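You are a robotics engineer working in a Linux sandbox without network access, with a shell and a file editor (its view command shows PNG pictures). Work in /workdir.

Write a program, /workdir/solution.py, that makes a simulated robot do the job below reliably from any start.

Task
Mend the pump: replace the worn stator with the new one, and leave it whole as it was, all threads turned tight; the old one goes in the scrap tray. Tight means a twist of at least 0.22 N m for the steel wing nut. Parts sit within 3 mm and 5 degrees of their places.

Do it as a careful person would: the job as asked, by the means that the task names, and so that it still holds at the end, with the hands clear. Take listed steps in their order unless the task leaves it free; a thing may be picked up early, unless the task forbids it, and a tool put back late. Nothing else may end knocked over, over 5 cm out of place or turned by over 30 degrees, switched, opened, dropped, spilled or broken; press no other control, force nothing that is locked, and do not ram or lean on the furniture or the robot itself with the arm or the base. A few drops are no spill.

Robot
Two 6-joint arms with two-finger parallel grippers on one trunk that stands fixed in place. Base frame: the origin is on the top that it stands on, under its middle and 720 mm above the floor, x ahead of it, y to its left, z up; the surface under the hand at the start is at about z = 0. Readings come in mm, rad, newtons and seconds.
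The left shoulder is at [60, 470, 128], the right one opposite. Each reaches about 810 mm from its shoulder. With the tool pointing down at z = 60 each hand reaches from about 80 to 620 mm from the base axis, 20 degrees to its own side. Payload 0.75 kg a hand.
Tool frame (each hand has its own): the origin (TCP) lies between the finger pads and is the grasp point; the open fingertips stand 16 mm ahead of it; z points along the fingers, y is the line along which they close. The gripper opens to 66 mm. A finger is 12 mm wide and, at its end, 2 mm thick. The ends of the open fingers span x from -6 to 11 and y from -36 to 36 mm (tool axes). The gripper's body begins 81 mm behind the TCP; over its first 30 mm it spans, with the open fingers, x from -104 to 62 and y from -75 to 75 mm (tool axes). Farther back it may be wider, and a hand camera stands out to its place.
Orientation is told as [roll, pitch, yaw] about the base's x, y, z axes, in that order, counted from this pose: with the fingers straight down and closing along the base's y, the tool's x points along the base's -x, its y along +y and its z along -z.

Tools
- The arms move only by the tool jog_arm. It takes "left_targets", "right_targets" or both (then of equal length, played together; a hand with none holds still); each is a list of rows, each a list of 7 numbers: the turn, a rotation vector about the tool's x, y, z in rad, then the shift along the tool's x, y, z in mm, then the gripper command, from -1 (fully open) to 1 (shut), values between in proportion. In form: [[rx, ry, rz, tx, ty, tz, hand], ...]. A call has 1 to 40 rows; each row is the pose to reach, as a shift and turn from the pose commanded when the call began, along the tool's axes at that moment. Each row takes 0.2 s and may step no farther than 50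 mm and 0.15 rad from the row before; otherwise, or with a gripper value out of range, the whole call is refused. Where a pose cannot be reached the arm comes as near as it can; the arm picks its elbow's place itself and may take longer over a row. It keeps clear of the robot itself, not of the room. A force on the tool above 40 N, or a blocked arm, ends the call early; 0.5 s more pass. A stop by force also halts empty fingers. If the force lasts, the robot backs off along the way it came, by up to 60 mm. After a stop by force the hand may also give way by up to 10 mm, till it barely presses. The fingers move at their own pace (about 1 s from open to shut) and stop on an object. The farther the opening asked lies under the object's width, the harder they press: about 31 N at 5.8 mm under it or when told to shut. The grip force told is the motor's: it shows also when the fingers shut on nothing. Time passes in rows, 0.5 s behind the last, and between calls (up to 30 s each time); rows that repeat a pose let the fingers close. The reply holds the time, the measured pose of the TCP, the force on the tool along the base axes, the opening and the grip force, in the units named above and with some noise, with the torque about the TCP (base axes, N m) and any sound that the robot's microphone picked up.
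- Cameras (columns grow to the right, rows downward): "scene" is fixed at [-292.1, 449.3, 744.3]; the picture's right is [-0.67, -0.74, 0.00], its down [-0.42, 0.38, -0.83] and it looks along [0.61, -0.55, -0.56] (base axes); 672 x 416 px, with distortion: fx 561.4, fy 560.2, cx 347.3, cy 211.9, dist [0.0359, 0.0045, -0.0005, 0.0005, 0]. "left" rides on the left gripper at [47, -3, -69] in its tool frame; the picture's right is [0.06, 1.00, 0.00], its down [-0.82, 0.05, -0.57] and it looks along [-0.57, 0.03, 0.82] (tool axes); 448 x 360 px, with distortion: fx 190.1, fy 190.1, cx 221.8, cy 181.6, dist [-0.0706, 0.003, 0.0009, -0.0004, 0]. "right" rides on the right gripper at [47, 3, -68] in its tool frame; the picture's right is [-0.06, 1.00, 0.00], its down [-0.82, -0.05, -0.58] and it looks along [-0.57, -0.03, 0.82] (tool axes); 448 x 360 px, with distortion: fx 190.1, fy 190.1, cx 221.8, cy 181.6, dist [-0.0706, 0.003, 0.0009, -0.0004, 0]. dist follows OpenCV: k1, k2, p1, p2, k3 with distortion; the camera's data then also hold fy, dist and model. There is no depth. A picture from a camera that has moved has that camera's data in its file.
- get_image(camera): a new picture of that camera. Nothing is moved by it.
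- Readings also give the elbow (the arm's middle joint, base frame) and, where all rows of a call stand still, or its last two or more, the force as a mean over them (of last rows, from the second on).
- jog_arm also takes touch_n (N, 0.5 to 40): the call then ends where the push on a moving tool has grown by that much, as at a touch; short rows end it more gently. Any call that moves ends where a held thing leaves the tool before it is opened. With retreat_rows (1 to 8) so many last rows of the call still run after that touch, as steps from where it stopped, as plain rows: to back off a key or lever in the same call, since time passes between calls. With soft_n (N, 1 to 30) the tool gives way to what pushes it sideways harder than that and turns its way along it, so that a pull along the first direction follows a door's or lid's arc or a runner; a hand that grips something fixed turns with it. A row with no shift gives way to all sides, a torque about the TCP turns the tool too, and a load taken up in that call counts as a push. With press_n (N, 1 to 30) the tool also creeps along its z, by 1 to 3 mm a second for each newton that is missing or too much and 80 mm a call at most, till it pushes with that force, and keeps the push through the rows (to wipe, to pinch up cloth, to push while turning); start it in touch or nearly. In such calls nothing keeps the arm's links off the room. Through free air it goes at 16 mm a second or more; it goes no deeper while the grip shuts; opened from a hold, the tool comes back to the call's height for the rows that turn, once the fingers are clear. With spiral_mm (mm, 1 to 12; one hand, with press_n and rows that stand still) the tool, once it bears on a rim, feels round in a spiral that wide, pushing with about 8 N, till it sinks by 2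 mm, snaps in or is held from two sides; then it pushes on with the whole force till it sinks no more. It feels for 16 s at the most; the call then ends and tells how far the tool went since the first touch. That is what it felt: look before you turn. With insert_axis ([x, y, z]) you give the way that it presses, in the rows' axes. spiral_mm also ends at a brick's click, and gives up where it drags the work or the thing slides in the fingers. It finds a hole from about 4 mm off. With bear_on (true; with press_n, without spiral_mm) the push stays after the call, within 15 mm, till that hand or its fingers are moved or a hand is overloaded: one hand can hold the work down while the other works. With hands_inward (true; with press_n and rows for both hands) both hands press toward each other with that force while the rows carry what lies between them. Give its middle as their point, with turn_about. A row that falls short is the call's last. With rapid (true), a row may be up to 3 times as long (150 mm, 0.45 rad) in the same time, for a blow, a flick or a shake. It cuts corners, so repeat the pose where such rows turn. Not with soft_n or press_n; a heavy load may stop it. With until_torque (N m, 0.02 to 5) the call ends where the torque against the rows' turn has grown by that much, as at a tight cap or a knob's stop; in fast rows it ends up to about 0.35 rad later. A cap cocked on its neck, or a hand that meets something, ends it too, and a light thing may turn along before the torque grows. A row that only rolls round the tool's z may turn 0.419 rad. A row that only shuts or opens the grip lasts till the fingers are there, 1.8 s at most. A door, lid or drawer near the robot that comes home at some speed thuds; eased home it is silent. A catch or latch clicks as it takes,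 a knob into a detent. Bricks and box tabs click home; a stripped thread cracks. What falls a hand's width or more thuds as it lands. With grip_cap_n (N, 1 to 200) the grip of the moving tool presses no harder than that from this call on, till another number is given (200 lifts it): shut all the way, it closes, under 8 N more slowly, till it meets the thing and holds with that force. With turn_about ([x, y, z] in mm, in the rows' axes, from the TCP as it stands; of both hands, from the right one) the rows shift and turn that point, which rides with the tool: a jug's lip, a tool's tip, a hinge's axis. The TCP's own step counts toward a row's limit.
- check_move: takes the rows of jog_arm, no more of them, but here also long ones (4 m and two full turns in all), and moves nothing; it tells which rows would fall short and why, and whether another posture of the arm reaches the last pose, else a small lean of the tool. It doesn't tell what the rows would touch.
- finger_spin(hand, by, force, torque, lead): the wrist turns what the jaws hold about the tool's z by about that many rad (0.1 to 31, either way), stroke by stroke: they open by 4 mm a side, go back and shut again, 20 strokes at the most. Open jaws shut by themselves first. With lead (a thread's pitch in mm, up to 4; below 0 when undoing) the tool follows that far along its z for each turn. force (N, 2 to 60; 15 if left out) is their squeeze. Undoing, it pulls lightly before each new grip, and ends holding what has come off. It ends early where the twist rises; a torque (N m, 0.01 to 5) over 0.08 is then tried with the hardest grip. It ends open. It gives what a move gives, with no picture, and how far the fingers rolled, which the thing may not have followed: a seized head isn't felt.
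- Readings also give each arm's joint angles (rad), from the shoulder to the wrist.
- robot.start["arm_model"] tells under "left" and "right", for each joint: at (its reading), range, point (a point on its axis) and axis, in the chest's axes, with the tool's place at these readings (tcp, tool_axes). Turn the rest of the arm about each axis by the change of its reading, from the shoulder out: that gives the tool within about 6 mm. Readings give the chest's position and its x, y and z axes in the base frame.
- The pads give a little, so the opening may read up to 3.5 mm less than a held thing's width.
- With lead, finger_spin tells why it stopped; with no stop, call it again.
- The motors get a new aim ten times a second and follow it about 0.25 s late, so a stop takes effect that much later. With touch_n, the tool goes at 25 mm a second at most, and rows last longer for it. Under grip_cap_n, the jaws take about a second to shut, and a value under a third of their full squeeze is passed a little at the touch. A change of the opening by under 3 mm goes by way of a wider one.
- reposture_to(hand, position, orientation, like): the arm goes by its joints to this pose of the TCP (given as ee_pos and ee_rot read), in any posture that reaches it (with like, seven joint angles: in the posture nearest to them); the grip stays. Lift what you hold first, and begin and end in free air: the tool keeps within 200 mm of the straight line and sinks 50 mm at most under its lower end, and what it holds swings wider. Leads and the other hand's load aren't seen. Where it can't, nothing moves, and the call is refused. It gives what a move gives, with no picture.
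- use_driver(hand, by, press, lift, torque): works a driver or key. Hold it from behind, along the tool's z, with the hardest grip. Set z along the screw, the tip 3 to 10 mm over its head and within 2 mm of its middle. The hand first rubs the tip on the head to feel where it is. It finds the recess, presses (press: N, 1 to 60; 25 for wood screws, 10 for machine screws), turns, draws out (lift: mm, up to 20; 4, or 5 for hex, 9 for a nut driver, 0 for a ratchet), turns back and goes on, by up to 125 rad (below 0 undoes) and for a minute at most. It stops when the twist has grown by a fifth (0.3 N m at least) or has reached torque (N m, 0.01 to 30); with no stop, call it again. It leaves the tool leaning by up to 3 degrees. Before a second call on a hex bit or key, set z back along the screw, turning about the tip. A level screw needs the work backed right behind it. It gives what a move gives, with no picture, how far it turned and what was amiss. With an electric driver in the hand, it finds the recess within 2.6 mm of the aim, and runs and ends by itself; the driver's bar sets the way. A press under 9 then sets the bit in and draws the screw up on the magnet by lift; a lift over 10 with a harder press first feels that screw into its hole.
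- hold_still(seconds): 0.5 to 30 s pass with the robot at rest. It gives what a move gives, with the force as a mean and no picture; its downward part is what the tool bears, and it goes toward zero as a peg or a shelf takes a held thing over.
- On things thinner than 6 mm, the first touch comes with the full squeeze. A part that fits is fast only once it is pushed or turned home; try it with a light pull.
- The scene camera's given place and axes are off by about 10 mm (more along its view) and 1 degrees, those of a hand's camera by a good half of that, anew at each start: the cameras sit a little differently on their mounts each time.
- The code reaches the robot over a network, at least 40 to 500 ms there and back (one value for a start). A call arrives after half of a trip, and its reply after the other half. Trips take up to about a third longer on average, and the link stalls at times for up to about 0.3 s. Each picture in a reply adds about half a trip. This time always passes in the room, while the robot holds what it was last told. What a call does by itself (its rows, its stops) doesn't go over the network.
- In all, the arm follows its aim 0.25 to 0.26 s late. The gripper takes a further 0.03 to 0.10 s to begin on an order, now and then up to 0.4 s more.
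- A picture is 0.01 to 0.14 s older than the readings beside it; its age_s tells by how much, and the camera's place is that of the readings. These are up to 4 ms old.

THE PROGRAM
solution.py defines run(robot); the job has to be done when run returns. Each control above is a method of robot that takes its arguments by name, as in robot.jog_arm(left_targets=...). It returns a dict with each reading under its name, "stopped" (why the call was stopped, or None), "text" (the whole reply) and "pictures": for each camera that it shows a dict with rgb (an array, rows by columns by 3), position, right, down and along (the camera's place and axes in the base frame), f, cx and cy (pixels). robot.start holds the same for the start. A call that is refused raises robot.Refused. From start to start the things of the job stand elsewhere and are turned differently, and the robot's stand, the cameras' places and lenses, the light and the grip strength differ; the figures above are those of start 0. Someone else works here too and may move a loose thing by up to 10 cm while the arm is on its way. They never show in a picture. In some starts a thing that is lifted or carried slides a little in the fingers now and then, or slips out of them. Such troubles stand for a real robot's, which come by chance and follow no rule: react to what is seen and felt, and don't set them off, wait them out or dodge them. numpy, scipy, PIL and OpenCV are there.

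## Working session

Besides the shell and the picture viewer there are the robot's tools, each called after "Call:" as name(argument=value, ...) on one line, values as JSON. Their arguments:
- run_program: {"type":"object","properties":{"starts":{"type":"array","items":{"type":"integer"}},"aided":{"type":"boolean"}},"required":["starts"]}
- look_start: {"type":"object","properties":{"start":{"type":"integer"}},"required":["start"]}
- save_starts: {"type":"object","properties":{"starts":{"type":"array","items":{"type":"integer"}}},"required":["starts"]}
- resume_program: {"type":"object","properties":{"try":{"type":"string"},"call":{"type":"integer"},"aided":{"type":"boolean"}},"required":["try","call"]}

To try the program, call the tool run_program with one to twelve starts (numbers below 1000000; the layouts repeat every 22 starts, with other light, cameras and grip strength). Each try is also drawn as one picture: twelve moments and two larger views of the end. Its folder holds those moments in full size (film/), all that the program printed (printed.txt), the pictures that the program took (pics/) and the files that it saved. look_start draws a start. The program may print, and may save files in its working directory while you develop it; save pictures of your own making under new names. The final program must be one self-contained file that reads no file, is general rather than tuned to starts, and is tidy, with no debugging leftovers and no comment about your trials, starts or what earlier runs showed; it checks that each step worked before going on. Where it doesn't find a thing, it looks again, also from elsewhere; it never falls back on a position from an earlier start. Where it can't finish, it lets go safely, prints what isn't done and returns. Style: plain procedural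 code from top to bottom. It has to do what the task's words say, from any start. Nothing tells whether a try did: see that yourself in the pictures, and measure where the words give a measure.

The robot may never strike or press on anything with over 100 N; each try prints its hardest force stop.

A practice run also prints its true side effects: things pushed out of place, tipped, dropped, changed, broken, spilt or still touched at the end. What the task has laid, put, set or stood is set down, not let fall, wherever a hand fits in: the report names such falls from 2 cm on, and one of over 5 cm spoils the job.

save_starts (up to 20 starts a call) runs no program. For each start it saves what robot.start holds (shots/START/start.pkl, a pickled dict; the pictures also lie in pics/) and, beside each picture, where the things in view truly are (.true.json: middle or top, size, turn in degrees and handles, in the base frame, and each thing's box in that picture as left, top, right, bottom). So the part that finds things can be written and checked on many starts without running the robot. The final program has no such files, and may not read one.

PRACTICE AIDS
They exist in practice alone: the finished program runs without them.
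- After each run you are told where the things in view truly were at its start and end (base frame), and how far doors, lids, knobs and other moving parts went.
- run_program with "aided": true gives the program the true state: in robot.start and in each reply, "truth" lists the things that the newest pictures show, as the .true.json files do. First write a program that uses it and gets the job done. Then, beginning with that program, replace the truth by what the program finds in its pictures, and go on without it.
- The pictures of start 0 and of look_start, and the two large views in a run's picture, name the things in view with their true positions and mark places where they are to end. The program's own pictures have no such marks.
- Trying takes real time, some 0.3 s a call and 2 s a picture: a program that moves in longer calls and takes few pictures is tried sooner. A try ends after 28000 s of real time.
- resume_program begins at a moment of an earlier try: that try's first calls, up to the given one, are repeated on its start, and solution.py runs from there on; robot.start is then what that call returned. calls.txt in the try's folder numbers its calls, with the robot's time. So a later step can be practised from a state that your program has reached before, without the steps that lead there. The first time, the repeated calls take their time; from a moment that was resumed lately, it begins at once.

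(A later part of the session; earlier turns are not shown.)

```bash
cd /workdir; ls; wc -l src/*
```

```text
dev
pics
runs
shots
solution.py
src
start0
  101 src/a_geom.py
   57 src/b_shapes.py
  110 src/c_parts.py
  167 src/d_fit.py
  293 src/e_arm.py
  118 src/f1_find.py
  164 src/f2_see.py
  123 src/g_room.py
  253 src/h_handle.py
   97 src/i_nuts.py
  104 src/j_job.py
 1587 total
```

```bash
cd /workdir; cat src/a_geom.py src/b_shapes.py src/c_parts.py
```

```text
import cv2
import numpy as np
from scipy.spatial.transform import Rotation

# ---------------------------------------------------------------- geometry

DOWN = np.diag([-1.0, 1.0, -1.0])       # tool axes with the fingers straight down
UP = np.array([0.0, 0.0, 1.0])


def frame(axes=np.eye(3), place=(0, 0, 0)):
    pose = np.eye(4)
    pose[:3, :3] = axes
    pose[:3, 3] = place
    return pose


def shift(x=0.0, y=0.0, z=0.0):
    return frame(place=(x, y, z))


def turn(vector):
    return frame(cv2.Rodrigues(np.array(vector, float))[0])


def spin(angle):
    return turn([0.0, 0.0, angle])


def twist(q):
    """The pose for a rotation vector followed by a shift."""
    return shift(*q[3:6]) @ turn(q[:3])


def untwist(pose):
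    return np.r_[Rotation.from_matrix(pose[:3, :3]).as_rotvec(), pose[:3, 3]]


def inverse(pose):
    return frame(pose[:3, :3].T, -pose[:3, :3].T @ pose[:3, 3])


def carry(pose, points):
    return np.asarray(points, float) @ pose[:3, :3].T + pose[:3, 3]


def yaw_of(pose):
    return float(np.arctan2(pose[1, 0] - pose[0, 1], pose[0, 0] + pose[1, 1]))


def length(vector):
    return float(np.linalg.norm(vector))


def wrap(angle, period=2 * np.pi):
    return (angle + period / 2) % period - period / 2


def grid(*axes):
    return np.stack(np.meshgrid(*axes, indexing="ij"), axis=-1).reshape(-1, len(axes))


def twists(qs):
    poses = np.tile(np.eye(4), (len(qs), 1, 1))
    poses[:, :3, :3] = Rotation.from_rotvec(qs[:, :3]).as_matrix()
    poses[:, :3, 3] = qs[:, 3:]
    return poses


def project(picture, points):
    """Pixels of points given in the camera's frame."""
    depth = np.maximum(points[:, 2], 1.0)
    x, y = points[:, 0] / depth, points[:, 1] / depth
    k1, k2, p1, p2, k3 = picture["dist"]
    r2 = np.minimum(x * x + y * y, 3.5)
    gain = 1 + r2 * (k1 + r2 * (k2 + r2 * k3))
    u = x * gain + 2 * p1 * x * y + p2 * (r2 + 2 * x * x)
    v = y * gain + 2 * p2 * x * y + p1 * (r2 + 2 * y * y)
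    return np.c_[picture["f"] * u + picture["cx"], picture["fy"] * v + picture["cy"]]


def rays(picture, pixels):
    """Directions, in the camera's frame, that pixels look along."""
    pixels = np.asarray(pixels, float).reshape(-1, 2)
    scale = np.array([picture["f"], picture["fy"]])
    flat = (pixels - [picture["cx"], picture["cy"]]) / scale
    for _ in range(12):
        flat = flat + (pixels - project(picture, 10 * np.c_[flat, np.ones(len(flat))])) / scale
    return np.c_[flat, np.ones(len(flat))]


def on_plane(picture, camera, pixels, height):
    """Where pixels meet the level plane at that height."""
    ways = rays(picture, pixels) @ camera[:3, :3].T
    reach = (height - camera[2, 3]) / np.minimum(ways[:, 2], -1e-3)
    return camera[:3, 3] + ways * reach[:, None]


def told_camera(picture):
    axes = np.array([picture["right"], picture["down"], picture["along"]], float).T
    return frame(Rotation.from_matrix(axes).as_matrix(), picture["position"])
# ---------------------------------------------------------------- shapes
# A shape holds sample points on its edges with their tangents, upright barrels (whose outline
# depends on the view) and convex solids that hide what lies behind them.

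SKIN = 0.25     # solids are shrunk by this much, so that they do not hide their own edges


def shape(edges=(), barrels=(), solids=()):
    return {"edges": np.vstack([np.zeros((0, 6)), *edges]), "barrels": list(barrels),
            "solids": list(solids)}


def placed(edges, pose):
    return np.c_[carry(pose, edges[:, :3]), edges[:, 3:] @ pose[:3, :3].T]


def line(a, b, count):
    a, b = np.array(a, float), np.array(b, float)
    along = (np.arange(count)[:, None] + 0.5) / count
    return np.c_[a + along * (b - a), np.tile((b - a) / length(b - a), (count, 1))]


def circle(radius, z, count, x=0.0, y=0.0):
    a = (np.arange(count) + 0.5) * 2 * np.pi / count
    return np.c_[x + radius * np.cos(a), y + radius * np.sin(a), z + 0 * a,
                 -np.sin(a), np.cos(a), 0 * a]


def outline(corners, z, counts):
    ends = zip(corners, np.roll(corners, -1, axis=0), counts)
    return np.vstack([line([*a, z], [*b, z], n) for a, b, n in ends if n])


def prism(corners, z0, z1, pose=np.eye(4)):
    """The faces of a convex upright prism whose corners run anticlockwise."""
    corners = np.array(corners, float)
    sides = np.roll(corners, -1, axis=0) - corners
    normals = np.c_[sides[:, 1], -sides[:, 0]] / np.linalg.norm(sides, axis=1)[:, None]
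    faces = np.c_[normals, np.zeros(len(corners)), np.sum(normals * corners, axis=1)]
    faces = np.vstack([faces, [0, 0, 1, z1], [0, 0, -1, -z0]])
    normals = faces[:, :3] @ pose[:3, :3].T
    return np.c_[normals, faces[:, 3] + normals @ pose[:3, 3] - SKIN]


def drum(radius, z0, z1, x=0.0, y=0.0, sides=20):
    return prism(circle(radius, 0, sides, x, y)[:, :2], z0, z1)


def rectangle(x, y):
    return np.array([[x, -y], [x, y], [-x, y], [-x, -y]], float)


def lozenge(quarter):
    """The outline of a two-bolt flange that lies along y, from its corners in one quarter."""
    quarter = np.array(quarter, float)
    half = np.vstack([quarter[::-1] * [1, -1], quarter])
    return np.vstack([half, -half])
# ---------------------------------------------------------------- the things of the job
# The pump's frame lies on the bench under the rotor, with the rods along y and the inlet along x.
# A loose part's frame lies in the middle of its underside. Sizes are in mm.

ROD_Y = 62.0
ROD_TOP = 150.6
ROTOR_TOP = 125.7
SEAT = {"stator": 44.0, "ring": 116.0, "flange": 128.0, "nut": 140.0}
ENTRY = {"stator": ROTOR_TOP, "ring": ROTOR_TOP, "flange": ROD_TOP, "nut": ROD_TOP}
FINGERTIP = np.array([3.0, 0.0, 18.5])


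def pump_shape():
    plate, body = rectangle(59.4, 94.4), lozenge([(36.0, 5.0), (12.0, 75.4)])
    runs = [20, 0, 20, 4] * 2
    rods = (-ROD_Y, ROD_Y)
    return shape(
        [outline(plate, 7.4, [40, 28, 40, 28]), outline(body, 44.0, runs), outline(body, 33.0, runs),
         circle(39.7, 8.6, 40), circle(10.1, ROTOR_TOP, 20)] + [circle(2.5, 151.2, 8, 0, y) for y in rods],
        [(0, y, 3.95, 46, 148, 26) for y in rods],
        [prism(plate, 0, 7.4), prism(body, 33, 44), drum(28, 0, 33, sides=12),
         drum(13.5, 44, 122, sides=10)] + [drum(3.95, 44, 149.5, 0, y, 8) for y in rods])


def stator_shape():
    return shape([circle(25.9, 0, 40), circle(25.9, 72, 44), circle(22.6, 72, 36), circle(14.3, 72, 28)],
                 [(0, 0, 25.9, 2, 70, 18)], [drum(25.9, 0, 72)])


def ring_shape():
    return shape([circle(25.85, 0.3, 40), circle(25.85, 12.1, 48), circle(14.3, 12.1, 32)],
                 [(0, 0, 25.85, 1, 11, 4)], [drum(25.85, 0.3, 12.1)])


def flange_shape():
    plate = lozenge([(26.0, 4.3), (9.5, 71.4), (4.3, 75.7)])
    runs = [2, 20, 3, 20, 2, 3] * 2
    return shape([outline(plate, 0.3, runs), outline(plate, 12, runs), circle(15.9, 12, 24),
                  circle(15.9, 50, 32), circle(10.9, 51.2, 24)]
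                 + [circle(4.7, 12, 16, 0, y) for y in (-ROD_Y, ROD_Y)],
                 [(0, 0, 15.9, 14, 34, 8)], [prism(plate, 0.3, 12), drum(15.9, 12, 50)])


def tray_shape():
    rim, floor, runs = rectangle(78.3, 64.0), rectangle(73.3, 58.5), [20, 26] * 2
    walls = [rectangle(1, 64) + [x, 0] for x in (-77, 77)] + [rectangle(78, 1) + [0, y] for y in (-62.5, 62.5)]
    return shape([outline(rim, 38, runs), outline(rim, 0.5, runs), outline(floor, 4, runs)], [],
                 [prism(wall, 0, 38) for wall in walls] + [prism(floor, 0, 4)])


def nut_shape():
    wing = np.array([[8.9, 4.0], [19.9, 13.5], [19.9, 20.4], [17.1, 22.6], [11.0, 22.6], [6.3, 11.35]])
    edges = [circle(7.95, 11.35, 24), circle(7.95, 0, 20), circle(4.24, 11.35, 12)]
    solids = [drum(7.95, 0, 11.35, sides=12)]
    for side in (0, np.pi):
        upright = spin(side) @ frame([[0, 0, 1], [1, 0, 0], [0, 1, 0]])
        rim = np.vstack([outline(wing, x, [6, 3, 2, 3, 6, 0]) for x in (-1.95, 1.95)]
                        + [line([*corner, -1.95], [*corner, 1.95], 2) for corner in wing[1:5]])
        edges.append(placed(rim, upright))
        solids.append(prism(wing, -1.95, 1.95, upright))
    return shape(edges, [(0, 0, 7.95, 1, 10, 4)], solids)


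def finger_shape(opening):
    """The outline edges of both fingers, in the tool's frame."""
    edges = np.vstack([line([-4.07, 0.68, 12], [-26.72, 7.03, -50], 30),
                       line([8.74, 3.43, 15], [15.69, 18.86, -20], 24),
                       line([7.0, 0.1, 18.57], [-1.0, 0.0, 18.34], 8)]) + [0, opening / 2, 0, 0, 0, 0]
    return shape([edges, edges * [1, -1, 1, 1, -1, 1]])


def finger_mask(picture, mount, opening):
    """The pixels that the fingers cover, with a margin."""
    blade = np.array([[8, 0, 18.6], [-2, 0, 18.4], [8, 2, 18.6], [-30, 8, -60], [-30, 34, -60],
                      [19, 27, -38], [19, 5, -38]], float)
    knuckle = np.array([[x, y, z] for x, z in ((17, -26), (25, -38), (29, -50), (-25, -60))
                        for y in (5, 34)], float)
    mask = np.zeros(picture["rgb"].shape[:2], np.uint8)
    for side in (-1, 1):
        for corners in (blade, knuckle):
            corners = carry(inverse(mount), (corners + [0, opening / 2, 0]) * [1, side, 1])
            points = np.vstack([corners + t * (corner - corners)
                                for corner in corners for t in (0.1, 0.25, 0.5, 1)])
            hull = cv2.convexHull(project(picture, points[points[:, 2] > 4]).astype(np.int32))
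            cv2.fillConvexPoly(mask, hull, 1)
    return cv2.dilate(mask, cv2.getStructuringElement(cv2.MORPH_ELLIPSE, (7, 7))) > 0


def hand_points(opening):
    """Points on the surfaces of the gripper that could meet something, in the tool's frame."""
    levels = [(18.5, -2, 8, 2), (0, -8, 12, 10), (-20, -16, 17, 19), (-40, -23, 27, 28), (-60, -30, 29, 34)]
    fingers = [[x, side * (opening / 2 + y), z] for z, back, front, thick in levels for side in (-1, 1)
               for x in np.linspace(back, front, 3) for y in (0, thick / 2, thick)]
    return np.vstack([fingers, grid([45, 58, 70], [-22, -7, 7, 22], [-56]),
                      grid(np.linspace(-104, 70, 11), np.linspace(-75, 75, 9), [-81])])


SHAPES = {"pump": pump_shape(), "stator": stator_shape(), "ring": ring_shape(),
          "flange": flange_shape(), "nut": nut_shape(), "tray": tray_shape()}

# The turn after which a thing looks the same (0: round), and its height.
PERIOD = {"stator": 0.0, "ring": 0.0, "flange": np.pi, "nut": np.pi, "tray": np.pi}
HEIGHT = {"stator": 72.0, "ring": 12.0, "flange": 51.0, "nut": 23.0, "tray": 40.0}

# The room that things take up, as rounded blocks: y of the middle, half sizes, rounding, top.
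BULK = {"pump": [(0, 60, 95, 0, 9), (0, 0, 20, 38, 44), (0, 0, 62, 16, 44), (0, 72, 0, 14, 40),
                 (0, 0, 0, 14, ROTOR_TOP), (-ROD_Y, 0, 0, 4, ROD_TOP), (ROD_Y, 0, 0, 4, ROD_TOP)],
        "stator": [(0, 0, 0, 26, 72)], "ring": [(0, 0, 0, 26, 12)], "nut": [(0, 0, 12, 8, 23)],
        "flange": [(0, 0, 62, 14, 12), (0, 0, 14, 26, 12), (0, 0, 0, 16, 51)],
        "tray": [(0, 76, 61, 4, 40)], "trunk": [(0, 0, 0, 62, 40), (0, 0, 0, 45, 110), (0, 0, 0, 28, 600)]}
```

```bash
cd /workdir; cat src/d_fit.py src/e_arm.py
```

```text
# ---------------------------------------------------------------- fitting shapes to pictures

def hidden(points, eye, solids):
    """Which points have one of the solids between them and the eye."""
    covered = np.zeros(len(points), bool)
    for faces in solids:
        start = points @ faces[:, :3].T - faces[:, 3]
        slope = (eye @ faces[:, :3].T - faces[:, 3]) - start
        cut = -start / np.where(np.abs(slope) < 1e-9, 1e-9, slope)
        enter = np.where(slope < 0, cut, 0.0).max(axis=1)
        leave = np.where(slope >= 0, cut, 1.0).min(axis=1)
        covered |= np.maximum(enter, 0.0) < np.minimum(leave, 1.0)
    return covered


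def edges_from(body, eye):
    """All edge samples of a shape, with its barrels' outlines as seen from the eye."""
    edges = [body["edges"]]
    for x, y, radius, z0, z1, count in body["barrels"]:
        bearing = np.arctan2(eye[1] - y, eye[0] - x)
        half = np.arccos(min(radius / max(np.hypot(eye[0] - x, eye[1] - y), 1e-6), 1.0))
        for a in (bearing - half, bearing + half):
            u, v = x + radius * np.cos(a), y + radius * np.sin(a)
            edges.append(line([u, v, z0], [u, v, z1], count))
    return np.vstack(edges)


def facing(scene):
    """For each (shape, pose in the camera's frame) of the scene, the edge samples not hidden."""
    backs = [inverse(pose) for _, pose in scene]
    seen = []
    for (body, pose), back in zip(scene, backs):
        edges = edges_from(body, back[:3, 3])
        for (other, _), to_other in zip(scene, backs):
            points = carry(to_other @ pose, edges[:, :3])
            edges = edges[~hidden(points, to_other[:3, 3], other["solids"])]
        seen.append(edges)
    return seen


def shown(picture, points):
    """Which points, given in the camera's frame, are in the picture and clear of the fingers."""
    height, width = picture["rgb"].shape[:2]
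    pixels = project(picture, points)
    keep = (points[:, 2] > 20) & np.all((pixels > 3) & (pixels < [width - 4, height - 4]), axis=1)
    if "blind" in picture:
        u, v = pixels[keep].round().astype(int).T
        keep[keep] = ~picture["blind"][v, u]
    return keep


def in_sight(picture, scene):
    return [edges[shown(picture, carry(pose, edges[:, :3]))]
            for edges, (_, pose) in zip(facing(scene), scene)]


def pixels_of(picture, scene, seen, ahead=0.0):
    points = [carry(pose, e[:, :3] + ahead * e[:, 3:]) for (_, pose), e in zip(scene, seen)]
    return project(picture, np.vstack(points))


def normals_of(picture, scene, seen, pixels):
    along = pixels_of(picture, scene, seen, 0.1) - pixels
    along /= np.maximum(np.linalg.norm(along, axis=1), 1e-9)[:, None]
    return np.c_[-along[:, 1], along[:, 0]]


def tones(picture):
    """The picture's colours, scaled so that an edge counts alike in dim and bright light."""
    if "tones" not in picture:
        image = np.sqrt(picture["rgb"].astype(np.float32) + 8)
        image *= 100 / np.median(image[:len(image) // 2])
        grey = image.mean(axis=2, keepdims=True)
        picture["tones"] = cv2.GaussianBlur(grey + 1.6 * (image - grey), (0, 0), 0.5)
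    return picture["tones"]


def contrast_across(picture, pixels, normals, steps):
    """How sharply the colour changes at these steps along each sample's normal."""
    grid = np.r_[steps[0] - 0.5, steps, steps[-1] + 0.5]
    line_of = pixels[:, None] + grid[None, :, None] * normals[:, None]
    along = np.c_[normals[:, 1], -normals[:, 0]][:, None]
    profile = 0
    for aside in (-1.2, -0.4, 0.4, 1.2):
        spots = (line_of + aside * along).astype(np.float32)
        profile = profile + cv2.remap(tones(picture), spots, None, cv2.INTER_CUBIC,
                                      borderMode=cv2.BORDER_REPLICATE) / 4
    return np.linalg.norm(profile[:, 2:] - profile[:, :-2], axis=2) / np.sqrt(3)


def nearest_edges(picture, pixels, normals, reach):
    """The offset of the likeliest picture edge from each sample, and a weight for it."""
    span = np.ceil(2 * reach + 1)
    steps = np.arange(-span, span + 0.1, 0.5)
    sharp = contrast_across(picture, pixels, normals, steps)
    before, here, after = sharp[:, :-2], sharp[:, 1:-1], sharp[:, 2:]
    peak = (here > before) & (here >= after) & (here > 1.2)
    offsets = steps[1:-1] + 0.25 * (before - after) / np.minimum(before - 2 * here + after, -1e-6) * peak
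    worth = peak * here / (here + 5.0)
    best = np.argmax(worth * np.exp(-0.5 * (offsets / reach) ** 2), axis=1)
    rows = np.arange(len(pixels))
    return offsets[rows, best], worth[rows, best]


def fit(pictures, scenes_at, spread, reaches=(4, 3, 2, 1.5, 1, 1), start=None):
    """Finds the q for which the shapes of scenes_at(q), one scene a picture, lie on the edges.

    spread is how far each entry of q is expected from zero. Returns q and, for each shape of the
    first picture, how many samples are in view and what share of them lies on an edge."""
    spread = np.asarray(spread, float)
    q = np.zeros(len(spread)) if start is None else np.array(start, float)
    nudges = np.diag(spread * 1e-3)
    for reach in reaches:
        scenes = scenes_at(q)
        nudged = [scenes_at(q + nudge) for nudge in nudges]
        slopes, offsets, worths, counts = [], [], [], []
        for k, (picture, scene) in enumerate(zip(pictures, scenes)):
            seen = in_sight(picture, scene)
            counts.append([len(e) for e in seen])
            if not sum(counts[-1]):
                continue
            pixels = pixels_of(picture, scene, seen)
            normals = normals_of(picture, scene, seen, pixels)
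            offset, worth = nearest_edges(picture, pixels, normals, reach)
            slopes.append(np.array([np.sum((pixels_of(picture, other[k], seen) - pixels) * normals, axis=1)
                                    for other in nudged]).T * 1e3)
            offsets.append(offset)
            worths.append(worth)
        if not sum(counts[0]):
            return q, [(0, 0.0)] * len(counts[0])
        slope, offset, worth = np.vstack(slopes), np.concatenate(offsets), np.concatenate(worths)
        step = np.zeros(len(q))
        for width in (reach, 0.7 * reach, 0.5 * reach, 0.5 * reach):
            weight = worth / (1 + ((offset - slope @ step) / width) ** 2) ** 2 / max(reach, 1.0) ** 2
            step = np.linalg.solve((slope.T * weight) @ slope + np.eye(len(q)),
                                   (slope.T * weight) @ offset - q / spread)
        q = q + step * spread
    match = np.minimum(worth / 0.5, 1.0) * np.exp(-0.5 * ((offset - slope @ step) / 0.7) ** 2)
    pieces = np.split(match, np.cumsum(counts[0]))[:-1]
    return q, [(len(piece), float(piece.mean()) if len(piece) else 0.0) for piece in pieces]


def grain(picture, blur):
    """For each pixel, the way that its edge runs (as a doubled angle), scaled by how clear it is."""
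    if ("grain", blur) not in picture:
        smooth = cv2.GaussianBlur(tones(picture), (0, 0), blur)
        gx, gy = (cv2.Sobel(smooth, cv2.CV_32F, *way) * blur / 8 for way in ((1, 0), (0, 1)))
        xx, xy, yy = (gx * gx).sum(axis=2), (gx * gy).sum(axis=2), (gy * gy).sum(axis=2)
        picture["grain", blur] = np.dstack([yy - xx, -2 * xy]) / (xx + yy + 12.0 * blur)[:, :, None]
        if "blind" in picture:
            picture["grain", blur][picture["blind"]] = 0
    return picture["grain", blur]


def edge_scores(picture, edges, poses, blur=1.0):
    """For each pose (in the camera's frame), how well the edge samples run along picture edges."""
    scores = []
    for batch in np.array_split(np.array(poses), len(poses) // 400 + 1):
        points = edges[:, :3] @ batch[:, :3, :3].transpose(0, 2, 1) + batch[:, None, :3, 3]
        ahead = points + 0.1 * edges[:, 3:] @ batch[:, :3, :3].transpose(0, 2, 1)
        pixels = project(picture, points.reshape(-1, 3))
        du, dv = (project(picture, ahead.reshape(-1, 3)) - pixels).T
        heading = np.c_[du * du - dv * dv, 2 * du * dv] / (du * du + dv * dv + 1e-12)[:, None]
        spots = pixels.reshape(len(batch), -1, 2).astype(np.float32)
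        found = cv2.remap(grain(picture, blur), spots, None, cv2.INTER_LINEAR)
        scores.append((found * heading.reshape(found.shape)).sum(axis=2).mean(axis=1))
    return np.concatenate(scores)
# ---------------------------------------------------------------- the arms
# The motors' readings differ from the truth by an offset in each joint, a sag and a shift of the
# arm's foot. These are worked out from pictures of the pump, so poses here are true ones.

JOINTS = [0, 1, 3, 4, 5, 6]
STRETCH = 597.0         # from shoulder to wrist, with the elbow still a little bent
HAND_LENGTH = 200.0     # from wrist to TCP
ERROR_SPREAD = np.r_[[0.035] * 6, [12.0, 12.0, 8.0], [0.02] * 2, [0.003] * 2, [0.01], [0.5] * 2, [2.0]]


def new_arm(job, name):
    start = job["reply"]
    model = start["arm_model"][name]
    chest = frame(Rotation.from_matrix(np.transpose(start["chest axes"])).as_matrix(),
                  start["chest position"])
    axes = np.array(model["axis"])[JOINTS] @ chest[:3, :3].T
    tool = frame(Rotation.from_matrix(np.transpose(model["tool_axes"])).as_matrix(), model["tcp"])
    arm = {"job": job, "name": name, "side": 1 if name == "left" else -1,
           "zero": np.array(model["at"])[JOINTS], "range": np.array(model["range"])[JOINTS],
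           "axes": axes / np.linalg.norm(axes, axis=1)[:, None],
           "points": carry(chest, np.array(model["point"])[JOINTS]), "tool": chest @ tool,
           "errors": np.zeros(len(ERROR_SPREAD)), "fixes": [], "grip": -1.0, "held": None}
    arm["aim"] = read_pose(arm)
    arm["mount"] = inverse(arm["aim"]) @ told_camera(start["pictures"][name])
    return arm


def reading(arm, name):
    return np.array(arm["job"]["reply"][f"{arm['name']}_{name}"], float)


def opening_of(arm):
    return float(reading(arm, "opening"))


def read_pose(arm):
    axes = Rotation.from_euler("xyz", reading(arm, "ee_rot")).as_matrix() @ DOWN
    return frame(axes, reading(arm, "ee_pos"))


def chain(arm, joints):
    """The tool's pose at these joint angles, and its turn and shift for each joint's turn."""
    pose, axes, points = np.eye(4), [], []
    for axis, point, angle in zip(arm["axes"], arm["points"], joints - arm["zero"]):
        axes.append(pose[:3, :3] @ axis)
        points.append(carry(pose, point))
        step = turn(axis * angle)
        step[:3, 3] = point - step[:3, :3] @ point
        pose = pose @ step
    pose = pose @ arm["tool"]
    return pose, np.c_[axes, np.cross(axes, pose[:3, 3] - np.array(points))].T


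def gap(pose, goal):
    """The turn and shift, along the base's axes, that lead from one pose to the other."""
    return np.r_[cv2.Rodrigues(goal[:3, :3] @ pose[:3, :3].T)[0].ravel(), goal[:3, 3] - pose[:3, 3]]


def solve(pose_at, arm, goal, joints):
    """The joint angles, near the given ones, at which pose_at gives the goal."""
    scale = np.array([200.0] * 3 + [1.0] * 3)
    for _ in range(40):
        miss = gap(pose_at(joints), goal) * scale
        if length(miss) < 0.01:
            break
        slopes = chain(arm, joints)[1] * scale[:, None]
        step = np.linalg.solve(slopes.T @ slopes + 20 * np.eye(6), slopes.T @ miss)
        joints = joints + step * min(1.0, 0.4 / np.abs(step).max())
        joints[:5] = np.clip(joints[:5], arm["range"][:5, 0] + 0.05, arm["range"][:5, 1] - 0.05)
    return joints


def motor_joints(arm, pose):
    """The joint angles for a pose as the motors would read it."""
    return solve(lambda q: chain(arm, q)[0], arm, pose, reading(arm, "joint angles")[JOINTS])


def joints_now(arm):
    return motor_joints(arm, read_pose(arm))


def modelled_pose(arm, joints, errors):
    bends = errors[:6].copy()
    bends[1] += errors[9] * np.sin(joints[1])
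    bends[2] += errors[10] * np.sin(joints[1] + joints[2])
    return shift(*errors[6:9]) @ chain(arm, joints + bends)[0] @ twist(errors[11:])


def true_pose(arm, joints):
    """Where the tool truly is at these readings: the model, and what it left at nearby fixes."""
    pose = modelled_pose(arm, joints, arm["errors"])
    if not arm["fixes"]:
        return pose
    apart = (arm["fix_joints"] - joints) / [0.15, 0.2, 0.3, 0.4, 0.4, 0.8]
    weights = np.exp(-0.5 * (apart ** 2).sum(axis=1)) * arm["fix_weights"]
    rest = weights @ arm["fix_rests"] / (weights.sum() + 0.02)
    return frame(turn(rest[:3])[:3, :3] @ pose[:3, :3], pose[:3, 3] + rest[3:])


def tool_pose(arm):
    return true_pose(arm, joints_now(arm))


def learn(arm, pose):
    """Takes in that the tool is now truly at this pose."""
    arm["fixes"].append((joints_now(arm), pose))
    joints = np.array([q for q, _ in arm["fixes"]])
    age = np.arange(len(joints))[::-1]
    crowd = np.exp(-0.5 * (((joints[:, None] - joints) / 0.15) ** 2).sum(axis=2))
    chosen = [k for k in range(len(joints)) if crowd[k, k + 1:].sum() < 0.8]
    noise = np.array([0.003] * 3 + [0.6] * 3)

    def rests(errors, among):
        return np.array([gap(modelled_pose(arm, joints[k], errors), arm["fixes"][k][1]) for k in among])

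    for _ in range(3 if len(joints) < 4 else 1):
        miss = rests(arm["errors"], chosen) / noise
        slopes = np.array([(miss - rests(arm["errors"] + nudge, chosen) / noise).ravel() * 1e3
                           for nudge in np.diag(ERROR_SPREAD * 1e-3)])
        trust = np.repeat(1 / (1 + (miss ** 2).sum(axis=1) / 60) if len(joints) > 6 else np.ones(len(miss)), 6)
        step = np.linalg.solve((slopes * trust) @ slopes.T + np.eye(len(slopes)),
                               (slopes * trust) @ miss.ravel() - arm["errors"] / ERROR_SPREAD)
        arm["errors"] = arm["errors"] + step * ERROR_SPREAD
    arm["fix_joints"] = joints
    arm["fix_rests"] = rests(arm["errors"], range(len(joints)))
    arm["fix_weights"] = 0.3 ** np.minimum(age, 3)


def joints_for(arm, goal, near=None):
    """The readings at which the tool is truly at the goal."""
    if near is None:
        near = joints_now(arm)
    joints = solve(lambda q: true_pose(arm, q), arm, goal, near)
    joints[5] = wrap(joints[5])
    return joints


def shoulder(arm):
    return arm["points"][1] + arm["errors"][6:9]


def slack(arm, pose):
    """How much farther the arm could stretch than it must for this pose."""
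    return STRETCH - length(carry(pose, [0, 0, -HAND_LENGTH]) - shoulder(arm))


def bearing(arm, place):
    """The heading from the shoulder to a place; the hand has it with the wrist at its middle."""
    return float(np.arctan2(*(np.array(place)[:2] - shoulder(arm)[:2])[::-1]))


def heading_of(pose):
    return float(np.arctan2(-pose[0, 1], pose[1, 1]))


def wrist_for(arm, pose):
    return wrap(bearing(arm, pose[:3, 3]) - heading_of(pose))


def call(job, tool, **arguments):
    job["reply"] = getattr(job["robot"], tool)(**arguments)
    return job["reply"]


def grip_for(opening):
    return float(np.clip(1 - opening / 33.0, -1, 1))


def play(arm, poses, grips=None, **options):
    """Sends the arm through these poses, given as the motors would read them, a row each."""
    grips = [arm["grip"]] * len(poses) if grips is None else grips
    while poses:
        rows = []
        for pose, grip in zip(poses[:40], grips):
            row = untwist(inverse(arm["aim"]) @ pose)
            if length(row[:3]) > 2.8:
                break
            rows.append([float(value) for value in (*row, grip)])
        reply = call(arm["job"], "jog_arm", **{arm["name"] + "_targets": rows}, **options)
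        arm["aim"], arm["grip"] = poses[len(rows) - 1], rows[-1][6]
        poses, grips = poses[len(rows):], grips[len(rows):]
        if reply["stopped"]:
            arm["aim"] = read_pose(arm)
            break
    return reply["stopped"]


def way_to(arm, start, end, pace):
    """Rows from the joint angles start to end, along which the tool's middle goes straight."""
    first, last = chain(arm, start)[0], chain(arm, end)[0]
    roll = (end[5] - start[5]) * np.sign(arm["axes"][5] @ arm["tool"][:3, 2])
    swing = untwist(inverse(first) @ last @ spin(-roll))[:3]
    count = int(max(length(last[:3, 3] - first[:3, 3]) / pace,
                    length(swing + [0, 0, roll]) / 0.12, length(swing) / 0.12, abs(roll) / 0.2)) + 1
    while True:
        poses = [frame((first @ turn(swing * t) @ spin(roll * t))[:3, :3],
                       first[:3, 3] + t * (last[:3, 3] - first[:3, 3]))
                 for t in np.arange(count + 1) / count]
        if max(length(gap(a, b)[:3]) for a, b in zip(poses, poses[1:])) < 0.13:
            return poses[1:]
        count += 1


def move(arm, *goals):
    """Moves the tool straight from goal to goal."""
    joints, poses = motor_joints(arm, arm["aim"]), []
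    for goal in goals:
        end = joints_for(arm, goal, joints)
        poses += way_to(arm, joints, end, 25.0) + [chain(arm, end)[0]]
        joints = end
    return play(arm, poses) if poses else None


def set_jaws(arm, opening, rows=2, **options):
    play(arm, [arm["aim"]] * rows, [grip_for(opening)] * rows, **options)
    return float(reading(arm, "opening"))


def pointing(place, heading, lean=0.0):
    """A tool pose whose camera looks toward the heading, the fingers leaning that way too."""
    return shift(*place) @ spin(heading) @ turn([0, -lean, 0]) @ frame(DOWN)


def nudge(arm, goal):
    """One short step: shifts the aim by what the joints lack of the goal."""
    wanted = joints_for(arm, goal)
    aim = chain(arm, motor_joints(arm, arm["aim"]) + wanted - joints_now(arm))[0]
    middle = chain(arm, wanted)[0][:3, 3]
    aim[:3, 3] = middle + np.clip(aim[:3, 3] - middle, [-9, -9, -30], [9, 9, 30])
    return play(arm, way_to(arm, motor_joints(arm, arm["aim"]), motor_joints(arm, aim), 25.0) + [aim])


def miss_of(arm, goal):
    """How far the tool is beside the goal and above it."""
    offset = tool_pose(arm)[:3, 3] - goal[:3, 3]
    return length(offset[:2]), offset[2]


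def push(arm):
    return float(reading(arm, "contact_force")[2])


def lower(arm, goal, limit=6.0, beyond=-1.0):
    """Comes down on the goal in ever shorter steps, each making up for the miss of the last.

    Ends that far beyond the goal, or where something bears the hand with more than limit.
    Returns the height left above the goal."""
    forces = [push(arm)]
    for _ in range(45):
        above = miss_of(arm, goal)[1]
        if above < -beyond:
            break
        step = np.clip(0.55 * above, 3.0 if beyond > 0 else 1.5, 12.0)
        nudge(arm, shift(z=above - step) @ goal)
        gone = above - miss_of(arm, goal)[1]
        borne = push(arm) - np.median(forces[:6])
        trace('      lower', miss_of(arm, goal), 'F', reading(arm, 'contact_force'), 'borne', borne)  #dev
        if arm["job"]["reply"]["stopped"] or borne > (limit if gone < 0.6 * step else limit + 5):
            break
        if gone > 0.6 * step:
            forces.append(push(arm))
    return miss_of(arm, goal)[1]


def rise(arm, height):
    """Goes straight up by about that much, or as far as the arm reaches."""
    goal = shift(z=height) @ tool_pose(arm)
    while slack(arm, goal) < -5 and goal[2, 3] > tool_pose(arm)[2, 3]:
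        goal = shift(z=-3) @ goal
    for _ in range(12):
        below = -miss_of(arm, goal)[1]
        if below < 4 or nudge(arm, shift(z=min(20 - below, 2)) @ goal):
            break


def wrist(arm):
    """How far the aim is rolled about the fingers from the middle of the wrist's range."""
    return float(motor_joints(arm, arm["aim"])[5] * np.sign(arm["axes"][5] @ arm["tool"][:3, 2]))


def roll(arm, marks, pace=0.41, **options):
    """Rolls the hand through marks: (wrist angle, advance along the fingers, opening)."""
    start, rows, last = wrist(arm), [], (0.0, 0.0)
    for angle, advance, opening in marks:
        count = int(abs(angle - start - last[0]) / pace) + 1
        steps = np.linspace(last, (angle - start, advance), count + 1)[1:]
        rows += [[0.0, 0.0, float(a), 0.0, 0.0, float(z), grip_for(opening)] for a, z in steps]
        last = steps[-1]
    reply = call(arm["job"], "jog_arm", **{arm["name"] + "_targets": rows}, **options)
    arm["aim"], arm["grip"] = arm["aim"] @ twist(np.array(rows[-1][:6])), rows[-1][6]
    if reply["stopped"]:
        arm["aim"] = read_pose(arm)
    return reply["stopped"]
```

```bash
cd /workdir; cat src/f1_find.py src/f2_see.py
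```

```text
# ---------------------------------------------------------------- finding things in a picture

SURE = 0.58     # the share of a part's edges that must be found in a picture


def best_of(entries):
    return max(entries, key=lambda entry: entry[0])


def share(matches):
    counts, shares = np.array(matches, float).T
    return float(counts @ shares / max(counts.sum(), 1))


def viewed(picture, scene):
    """A scene of the base frame in the frame of the picture's camera."""
    return [(body, inverse(picture["camera"]) @ pose) for body, pose in scene]


def sampled(picture, image, points):
    """Which of these points of the base frame the picture shows, and the image's values there."""
    points = carry(inverse(picture["camera"]), points)
    keep = shown(picture, points)
    u, v = project(picture, points[keep]).round().astype(int).T
    return keep, image[v, u]


def tints(picture):
    """How much more green than red, and green than blue, each pixel is than the bench."""
    if "tints" not in picture:
        levels = np.log(cv2.GaussianBlur(picture["rgb"], (0, 0), 0.7) + 12.0)
        ratios = levels[:, :, 1:2] - levels[:, :, ::2]
        bench = sampled(picture, ratios, grid(np.arange(0, 500, 12), np.arange(-450, 450, 12), [0]))[1]
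        picture["tints"] = ratios - np.median(bench if len(bench) > 50 else ratios.reshape(-1, 2), axis=0)
    return picture["tints"]


def coloured(picture, colour):
    over_red, over_blue = tints(picture).transpose(2, 0, 1)
    if colour == "green":
        return (over_red > 0.25) & (over_blue > -0.27)
    if colour == "blue":
        return (over_red > 0.25) & (over_blue < -0.45)
    if colour == "yellow":
        return (over_red > -0.22) & (over_blue > 0.35)
    return (over_red < -0.35) & (over_blue < 0.1)


def patches(picture, colour, height, least):
    """Where patches of a colour, of at least so many square mm, meet that height; largest first."""
    mask = cv2.morphologyEx(coloured(picture, colour).astype(np.uint8), cv2.MORPH_CLOSE, np.ones((3, 3)))
    count, labels = cv2.connectedComponents(mask)
    found = []
    for label in np.flatnonzero(np.bincount(labels.ravel())[1:] > 15) + 1:
        pixels = np.argwhere(labels == label)[:, ::-1]
        points = on_plane(picture, picture["camera"], pixels, height)[:, :2]
        middle, size, _ = cv2.minAreaRect(points.astype(np.float32))
        if size[0] * size[1] > least and 0 < middle[0] < 560 and abs(middle[1]) < 560:
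            found.append((size[0] * size[1], np.array(middle)))
    return [middle for _, middle in sorted(found, key=lambda entry: -entry[0])]


def likely_poses(picture, scene, period, around, radius, count=3, blur=1.0):
    """The poses, shifted along the bench and turned about the upright, at which a group of shapes
    matches best. period is the turn after which it looks the same, or 0 if it is round."""
    to_camera = inverse(picture["camera"])
    size = max(np.abs(carry(pose, body["edges"][:, :3])[:, :2]).max() for body, pose in scene)
    tiles = int(np.ceil(radius / 45))
    half, found = radius / tiles, []
    for x, y in grid(*[np.arange(1 - tiles, tiles, 2) * half] * 2):
        tile = shift(x, y) @ around
        step = 1.5 * blur * length((to_camera @ tile)[:3, 3]) / picture["f"]
        steps = np.linspace(-half, half, 2 * int(half / step) + 3)
        offsets = twists(grid([0], [0], [0], steps, steps, [0]))
        for yaw in wrap(np.linspace(0, period, int(period * size / step / 2) + 1, endpoint=False), np.pi):
            pose = tile @ spin(yaw)
            seen = facing([(body, to_camera @ pose @ place) for body, place in scene])
            edges = np.vstack([placed(e, place) for e, (_, place) in zip(seen, scene)])
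            scores = edge_scores(picture, edges[::len(edges) // 70 + 1], to_camera @ offsets @ pose, blur)
            found.append((scores.max(), offsets[scores.argmax()] @ pose))
    return [pose for _, pose in sorted(found, key=lambda entry: -entry[0])[:count]]


def level(pose):
    return shift(*pose[:3, 3]) @ spin(yaw_of(pose))


def find_pump(picture, scene):
    """The camera's pose in the pump's frame, from a picture whose camera is roughly known, or None."""
    best = (0.62, None)
    for spot in patches(picture, "green", 35.0, 200.0)[:6]:
        for pose in likely_poses(picture, scene[:1], np.pi, shift(*spot), 70.0, blur=1.6):
            start = inverse(picture["camera"]) @ shift(*pose[:3, 3]) @ spin(wrap(yaw_of(pose), np.pi))
            q, matches = fit([picture], lambda q: [[(body, start @ twist(q) @ place) for body, place in scene]],
                             [0.06] * 3 + [15.0] * 3, reaches=(5, 5, 4, 4, 3, 2, 1.5, 1, 1))
            if matches[0][0] > 80 and share(matches) > best[0]:
                best = (share(matches), inverse(start @ twist(q)))
        if best[1] is not None:
            break
    return best[1]


def match_part(picture, part, pose, screens, spread=(0.01, 0.01, 0.1, 4.0, 4.0, 0.7)):
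    """Fits a part that lies near this pose. Returns how well it matched, and its pose."""
    body, start = SHAPES[part["kind"]], inverse(picture["camera"]) @ pose
    q, matches = fit([picture], lambda q: [[(body, start @ twist(q))] + screens], spread)
    count, match = matches[0]
    pose = pose @ twist(q)
    if count < 0.45 * len(facing([(body, start)])[0]):
        return 0.0, pose
    if part["colour"]:
        middle = pose @ shift(z=HEIGHT[part["kind"]] / 2)
        inside = carry(middle, 0.92 * (body["edges"][:, :3] - [0, 0, HEIGHT[part["kind"]] / 2]))
        near = cv2.dilate(coloured(picture, part["colour"]).astype(np.uint8), np.ones((5, 5)))
        trace('      colour', sampled(picture, near, inside)[1].mean())  #dev
        if sampled(picture, near, inside)[1].sum() < 0.2 * count:
            return 0.0, pose
    return match, pose
# ---------------------------------------------------------------- seeing with the hands' cameras

def photograph(job, camera):
    picture = dict(job["robot"].get_image(camera=camera)["pictures"][camera])
    picture["camera"] = told_camera(picture)
    return picture


def hand_picture(arm):
    picture = photograph(arm["job"], arm["name"])
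    picture["blind"] = finger_mask(picture, arm["mount"], opening_of(arm))
    picture["camera"] = tool_pose(arm) @ arm["mount"]
    return picture


def calibrate_mount(arm):
    """The hand camera's true place on the gripper, from the outline of the fingers, and its match."""
    pictures, fingers = [], []
    for opening in (40.0, 66.0):
        set_jaws(arm, opening, rows=4)
        pictures.append(photograph(arm["job"], arm["name"]))
        fingers.append(finger_shape(opening_of(arm)))
    told = inverse(pictures[-1]["camera"]) @ read_pose(arm)
    offsets = grid([0], [0], [0], np.arange(-16, 17, 1.5), np.arange(-16, 17, 1.5), np.arange(-26, 27, 2.0))
    scores = sum(edge_scores(p, f["edges"][::3], twists(offsets) @ told) for p, f in zip(pictures, fingers))
    found = []
    for k in np.argsort(-scores)[:3]:
        q, matches = fit(pictures, lambda q: [[(f, twist(q) @ told)] for f in fingers],
                         [0.01] * 3 + [10.0] * 3, start=offsets[k])
        found.append((matches[0][1], inverse(twist(q) @ told)))
    return best_of(found)


def lying(job, *places):
    return [part for part in job["parts"].values() if part["where"] in places]


def pump_scene(job):
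    """The pump and the parts on it, with their poses in the base frame."""
    return [(SHAPES["pump"], job["pump"])] + [(SHAPES[p["kind"]], p["pose"]) for p in lying(job, "pump")]


def screens(arm, picture, things):
    """These things and the held part as shapes that only hide, in the camera's frame."""
    hiding = viewed(picture, things)
    if arm["held"]:
        hiding.append((SHAPES[arm["held"]["kind"]], inverse(arm["mount"]) @ arm["hold"]))
    return [(shape(solids=body["solids"]), pose) for body, pose in hiding]


def sight_pump(arm, picture, wide):
    """How well the pump's edges match in a picture, and the camera's pose that follows from them."""
    scene, guess = pump_scene(arm["job"]), picture["camera"]
    hiding = screens(arm, picture, [(SHAPES[p["kind"]], p["pose"]) for p in lying(arm["job"], "bench")])
    seen = in_sight(picture, viewed(picture, scene) + hiding)
    edges = np.vstack([placed(e, pose) for e, (_, pose) in zip(seen, scene)])
    if len(seen[0]) < 70 or len(edges) < 130:
        return None
    starts = [(0.0, inverse(guess))]
    if wide:
        pans = np.arange(-0.16, 0.161, 0.009)
        turns = twists(grid(pans, pans, [-0.07, 0, 0.07], [0], [0], [0]))
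        for offset in np.vstack([np.zeros(3), 14 * np.eye(3), -14 * np.eye(3)]):
            poses = turns @ shift(*offset) @ inverse(guess)
            scores = edge_scores(picture, edges[::4], poses)
            starts.append((scores.max(), poses[scores.argmax()]))
    pivot = shift(*carry(inverse(guess) @ arm["job"]["pump"], [0, 0, 90]))
    found = []
    for _, start in sorted(starts, key=lambda entry: -entry[0]):
        def view(q):
            return pivot @ twist(q) @ inverse(pivot) @ start
        q, matches = fit([picture], lambda q: [[(body, view(q) @ pose) for body, pose in scene] + hiding],
                         [0.05] * 3 + [10.0] * 3 if wide else [0.01] * 3 + [2.0] * 3,
                         reaches=(5, 4, 3, 2, 1.5, 1, 1) if wide else (3, 2, 1.5, 1, 1))
        found.append((share(matches), inverse(view(q))))
        if share(matches) > 0.7:
            break
    return best_of(found)


def look(arm):
    """Takes a picture and, if it shows the pump, learns from it where the hand truly is."""
    picture = hand_picture(arm)
    practised = len(arm["fixes"]) >= 5
    for wide in (False, True) if len(arm["fixes"]) >= 2 else (True,):
        found = sight_pump(arm, picture, wide)
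        if found is None:
            trace('    look', arm['name'], 'too little of the pump')  #dev
            break
        match, camera = found
        surprise = gap(picture["camera"], camera)
        trace('    look', arm['name'], wide, match, np.degrees(surprise[:3]), surprise[3:])  #dev
        odd = practised and (length(surprise[:3]) > 0.03 or length(surprise[3:]) > 7)
        if match > (0.75 if odd else 0.62):
            learn(arm, camera @ inverse(arm["mount"]))
            picture["camera"] = camera
            break
    keep_picture(arm, picture)  #dev
    return picture


def others(job, part):
    """All that stands on the bench but this part, with the poses in the base frame."""
    return [(SHAPES["pump"], job["pump"])] + [
        (SHAPES[p["kind"]], p["pose"]) for p in lying(job, "pump", "bench", "tray") if p is not part]


def recognise(arm, picture, part, poses):
    """Takes the best of these poses for the part's, if the picture bears it out."""
    hiding = screens(arm, picture, others(arm["job"], part))
    match, pose = best_of([(0.0, None)] + [match_part(picture, part, pose, hiding) for pose in poses])
    trace('    recognise', part['name'], len(poses), match, pose is not None and pose[:3, 3], pose is not None and np.degrees(yaw_of(pose)))  #dev
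    if match > SURE:
        part["pose"] = level(pose)
    return match > SURE


def in_place(arm, picture, part):
    """Whether the picture shows the part at or close to its last place, which is then updated."""
    kind = part["kind"]
    return recognise(arm, picture, part, [part["pose"]]) or recognise(
        arm, picture, part, likely_poses(picture, [(SHAPES[kind], np.eye(4))], PERIOD[kind], part["pose"], 12.0))


def anywhere(arm, picture, part):
    """Searches a picture for a part on the bench: by its colour, or else round its last place."""
    kind = part["kind"]
    scene, blur = [(SHAPES[kind], np.eye(4))], 2.0 if kind in ("flange", "tray") else 1.0
    if part["colour"]:
        areas = [(spot, 40.0, 2) for spot in patches(picture, part["colour"], HEIGHT[kind] / 2, 500.0)[:4]]
    else:
        areas = [(part["pose"][:2, 3], 135.0, 12)]
    poses = [pose for spot, radius, count in areas
             for pose in likely_poses(picture, scene, PERIOD[kind], shift(*spot), radius, count, blur)]
    taken = blocks(arm["job"], part)
    if recognise(arm, picture, part, [pose for pose in poses if room([pose], np.zeros((1, 3)), taken)[0] > 0]):
        part["where"] = "bench"
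        return True
    return False


def sight_held(arm, picture):
    """Measures how the held part lies in the hand; tells whether the picture shows it there."""
    body, before = SHAPES[arm["held"]["kind"]], inverse(arm["mount"]) @ arm["hold"]
    starts = [before]
    for wide in (False, True):
        if wide:
            slides = np.arange(-12, 12.1, 1.0)
            poses = (inverse(arm["mount"]) @ twists(grid([0], np.arange(-0.4, 0.41, 0.08), [0], slides, [0], slides))
                     @ arm["hold"])
            scores = edge_scores(picture, in_sight(picture, [(body, before)])[0][::2], poses)
            starts = poses[np.argsort(-scores)[:12:3]]
        found = []
        for start in starts:
            q, matches = fit([picture], lambda q: [[(body, start @ twist(q))]], (0.03, 0.03, 0.3, 3.0, 3.0, 3.0))
            found.append((matches[0][1], arm["mount"] @ start @ twist(q)))
        match, hold = best_of(found)
        trace('    held', arm['held']['name'], wide, match, hold[:3, 3], np.degrees(untwist(inverse(arm['hold']) @ hold)[:3]), 'at', (tool_pose(arm) @ hold)[:3, 3])  #dev
        if match > SURE:
            if arm["held"]["kind"] == "nut" and hold[2, 2] < -0.99:
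                hold = frame(DOWN @ spin(yaw_of(frame(DOWN) @ hold))[:3, :3], hold[:3, 3])
            arm["hold"] = hold
            return True
    return False
```

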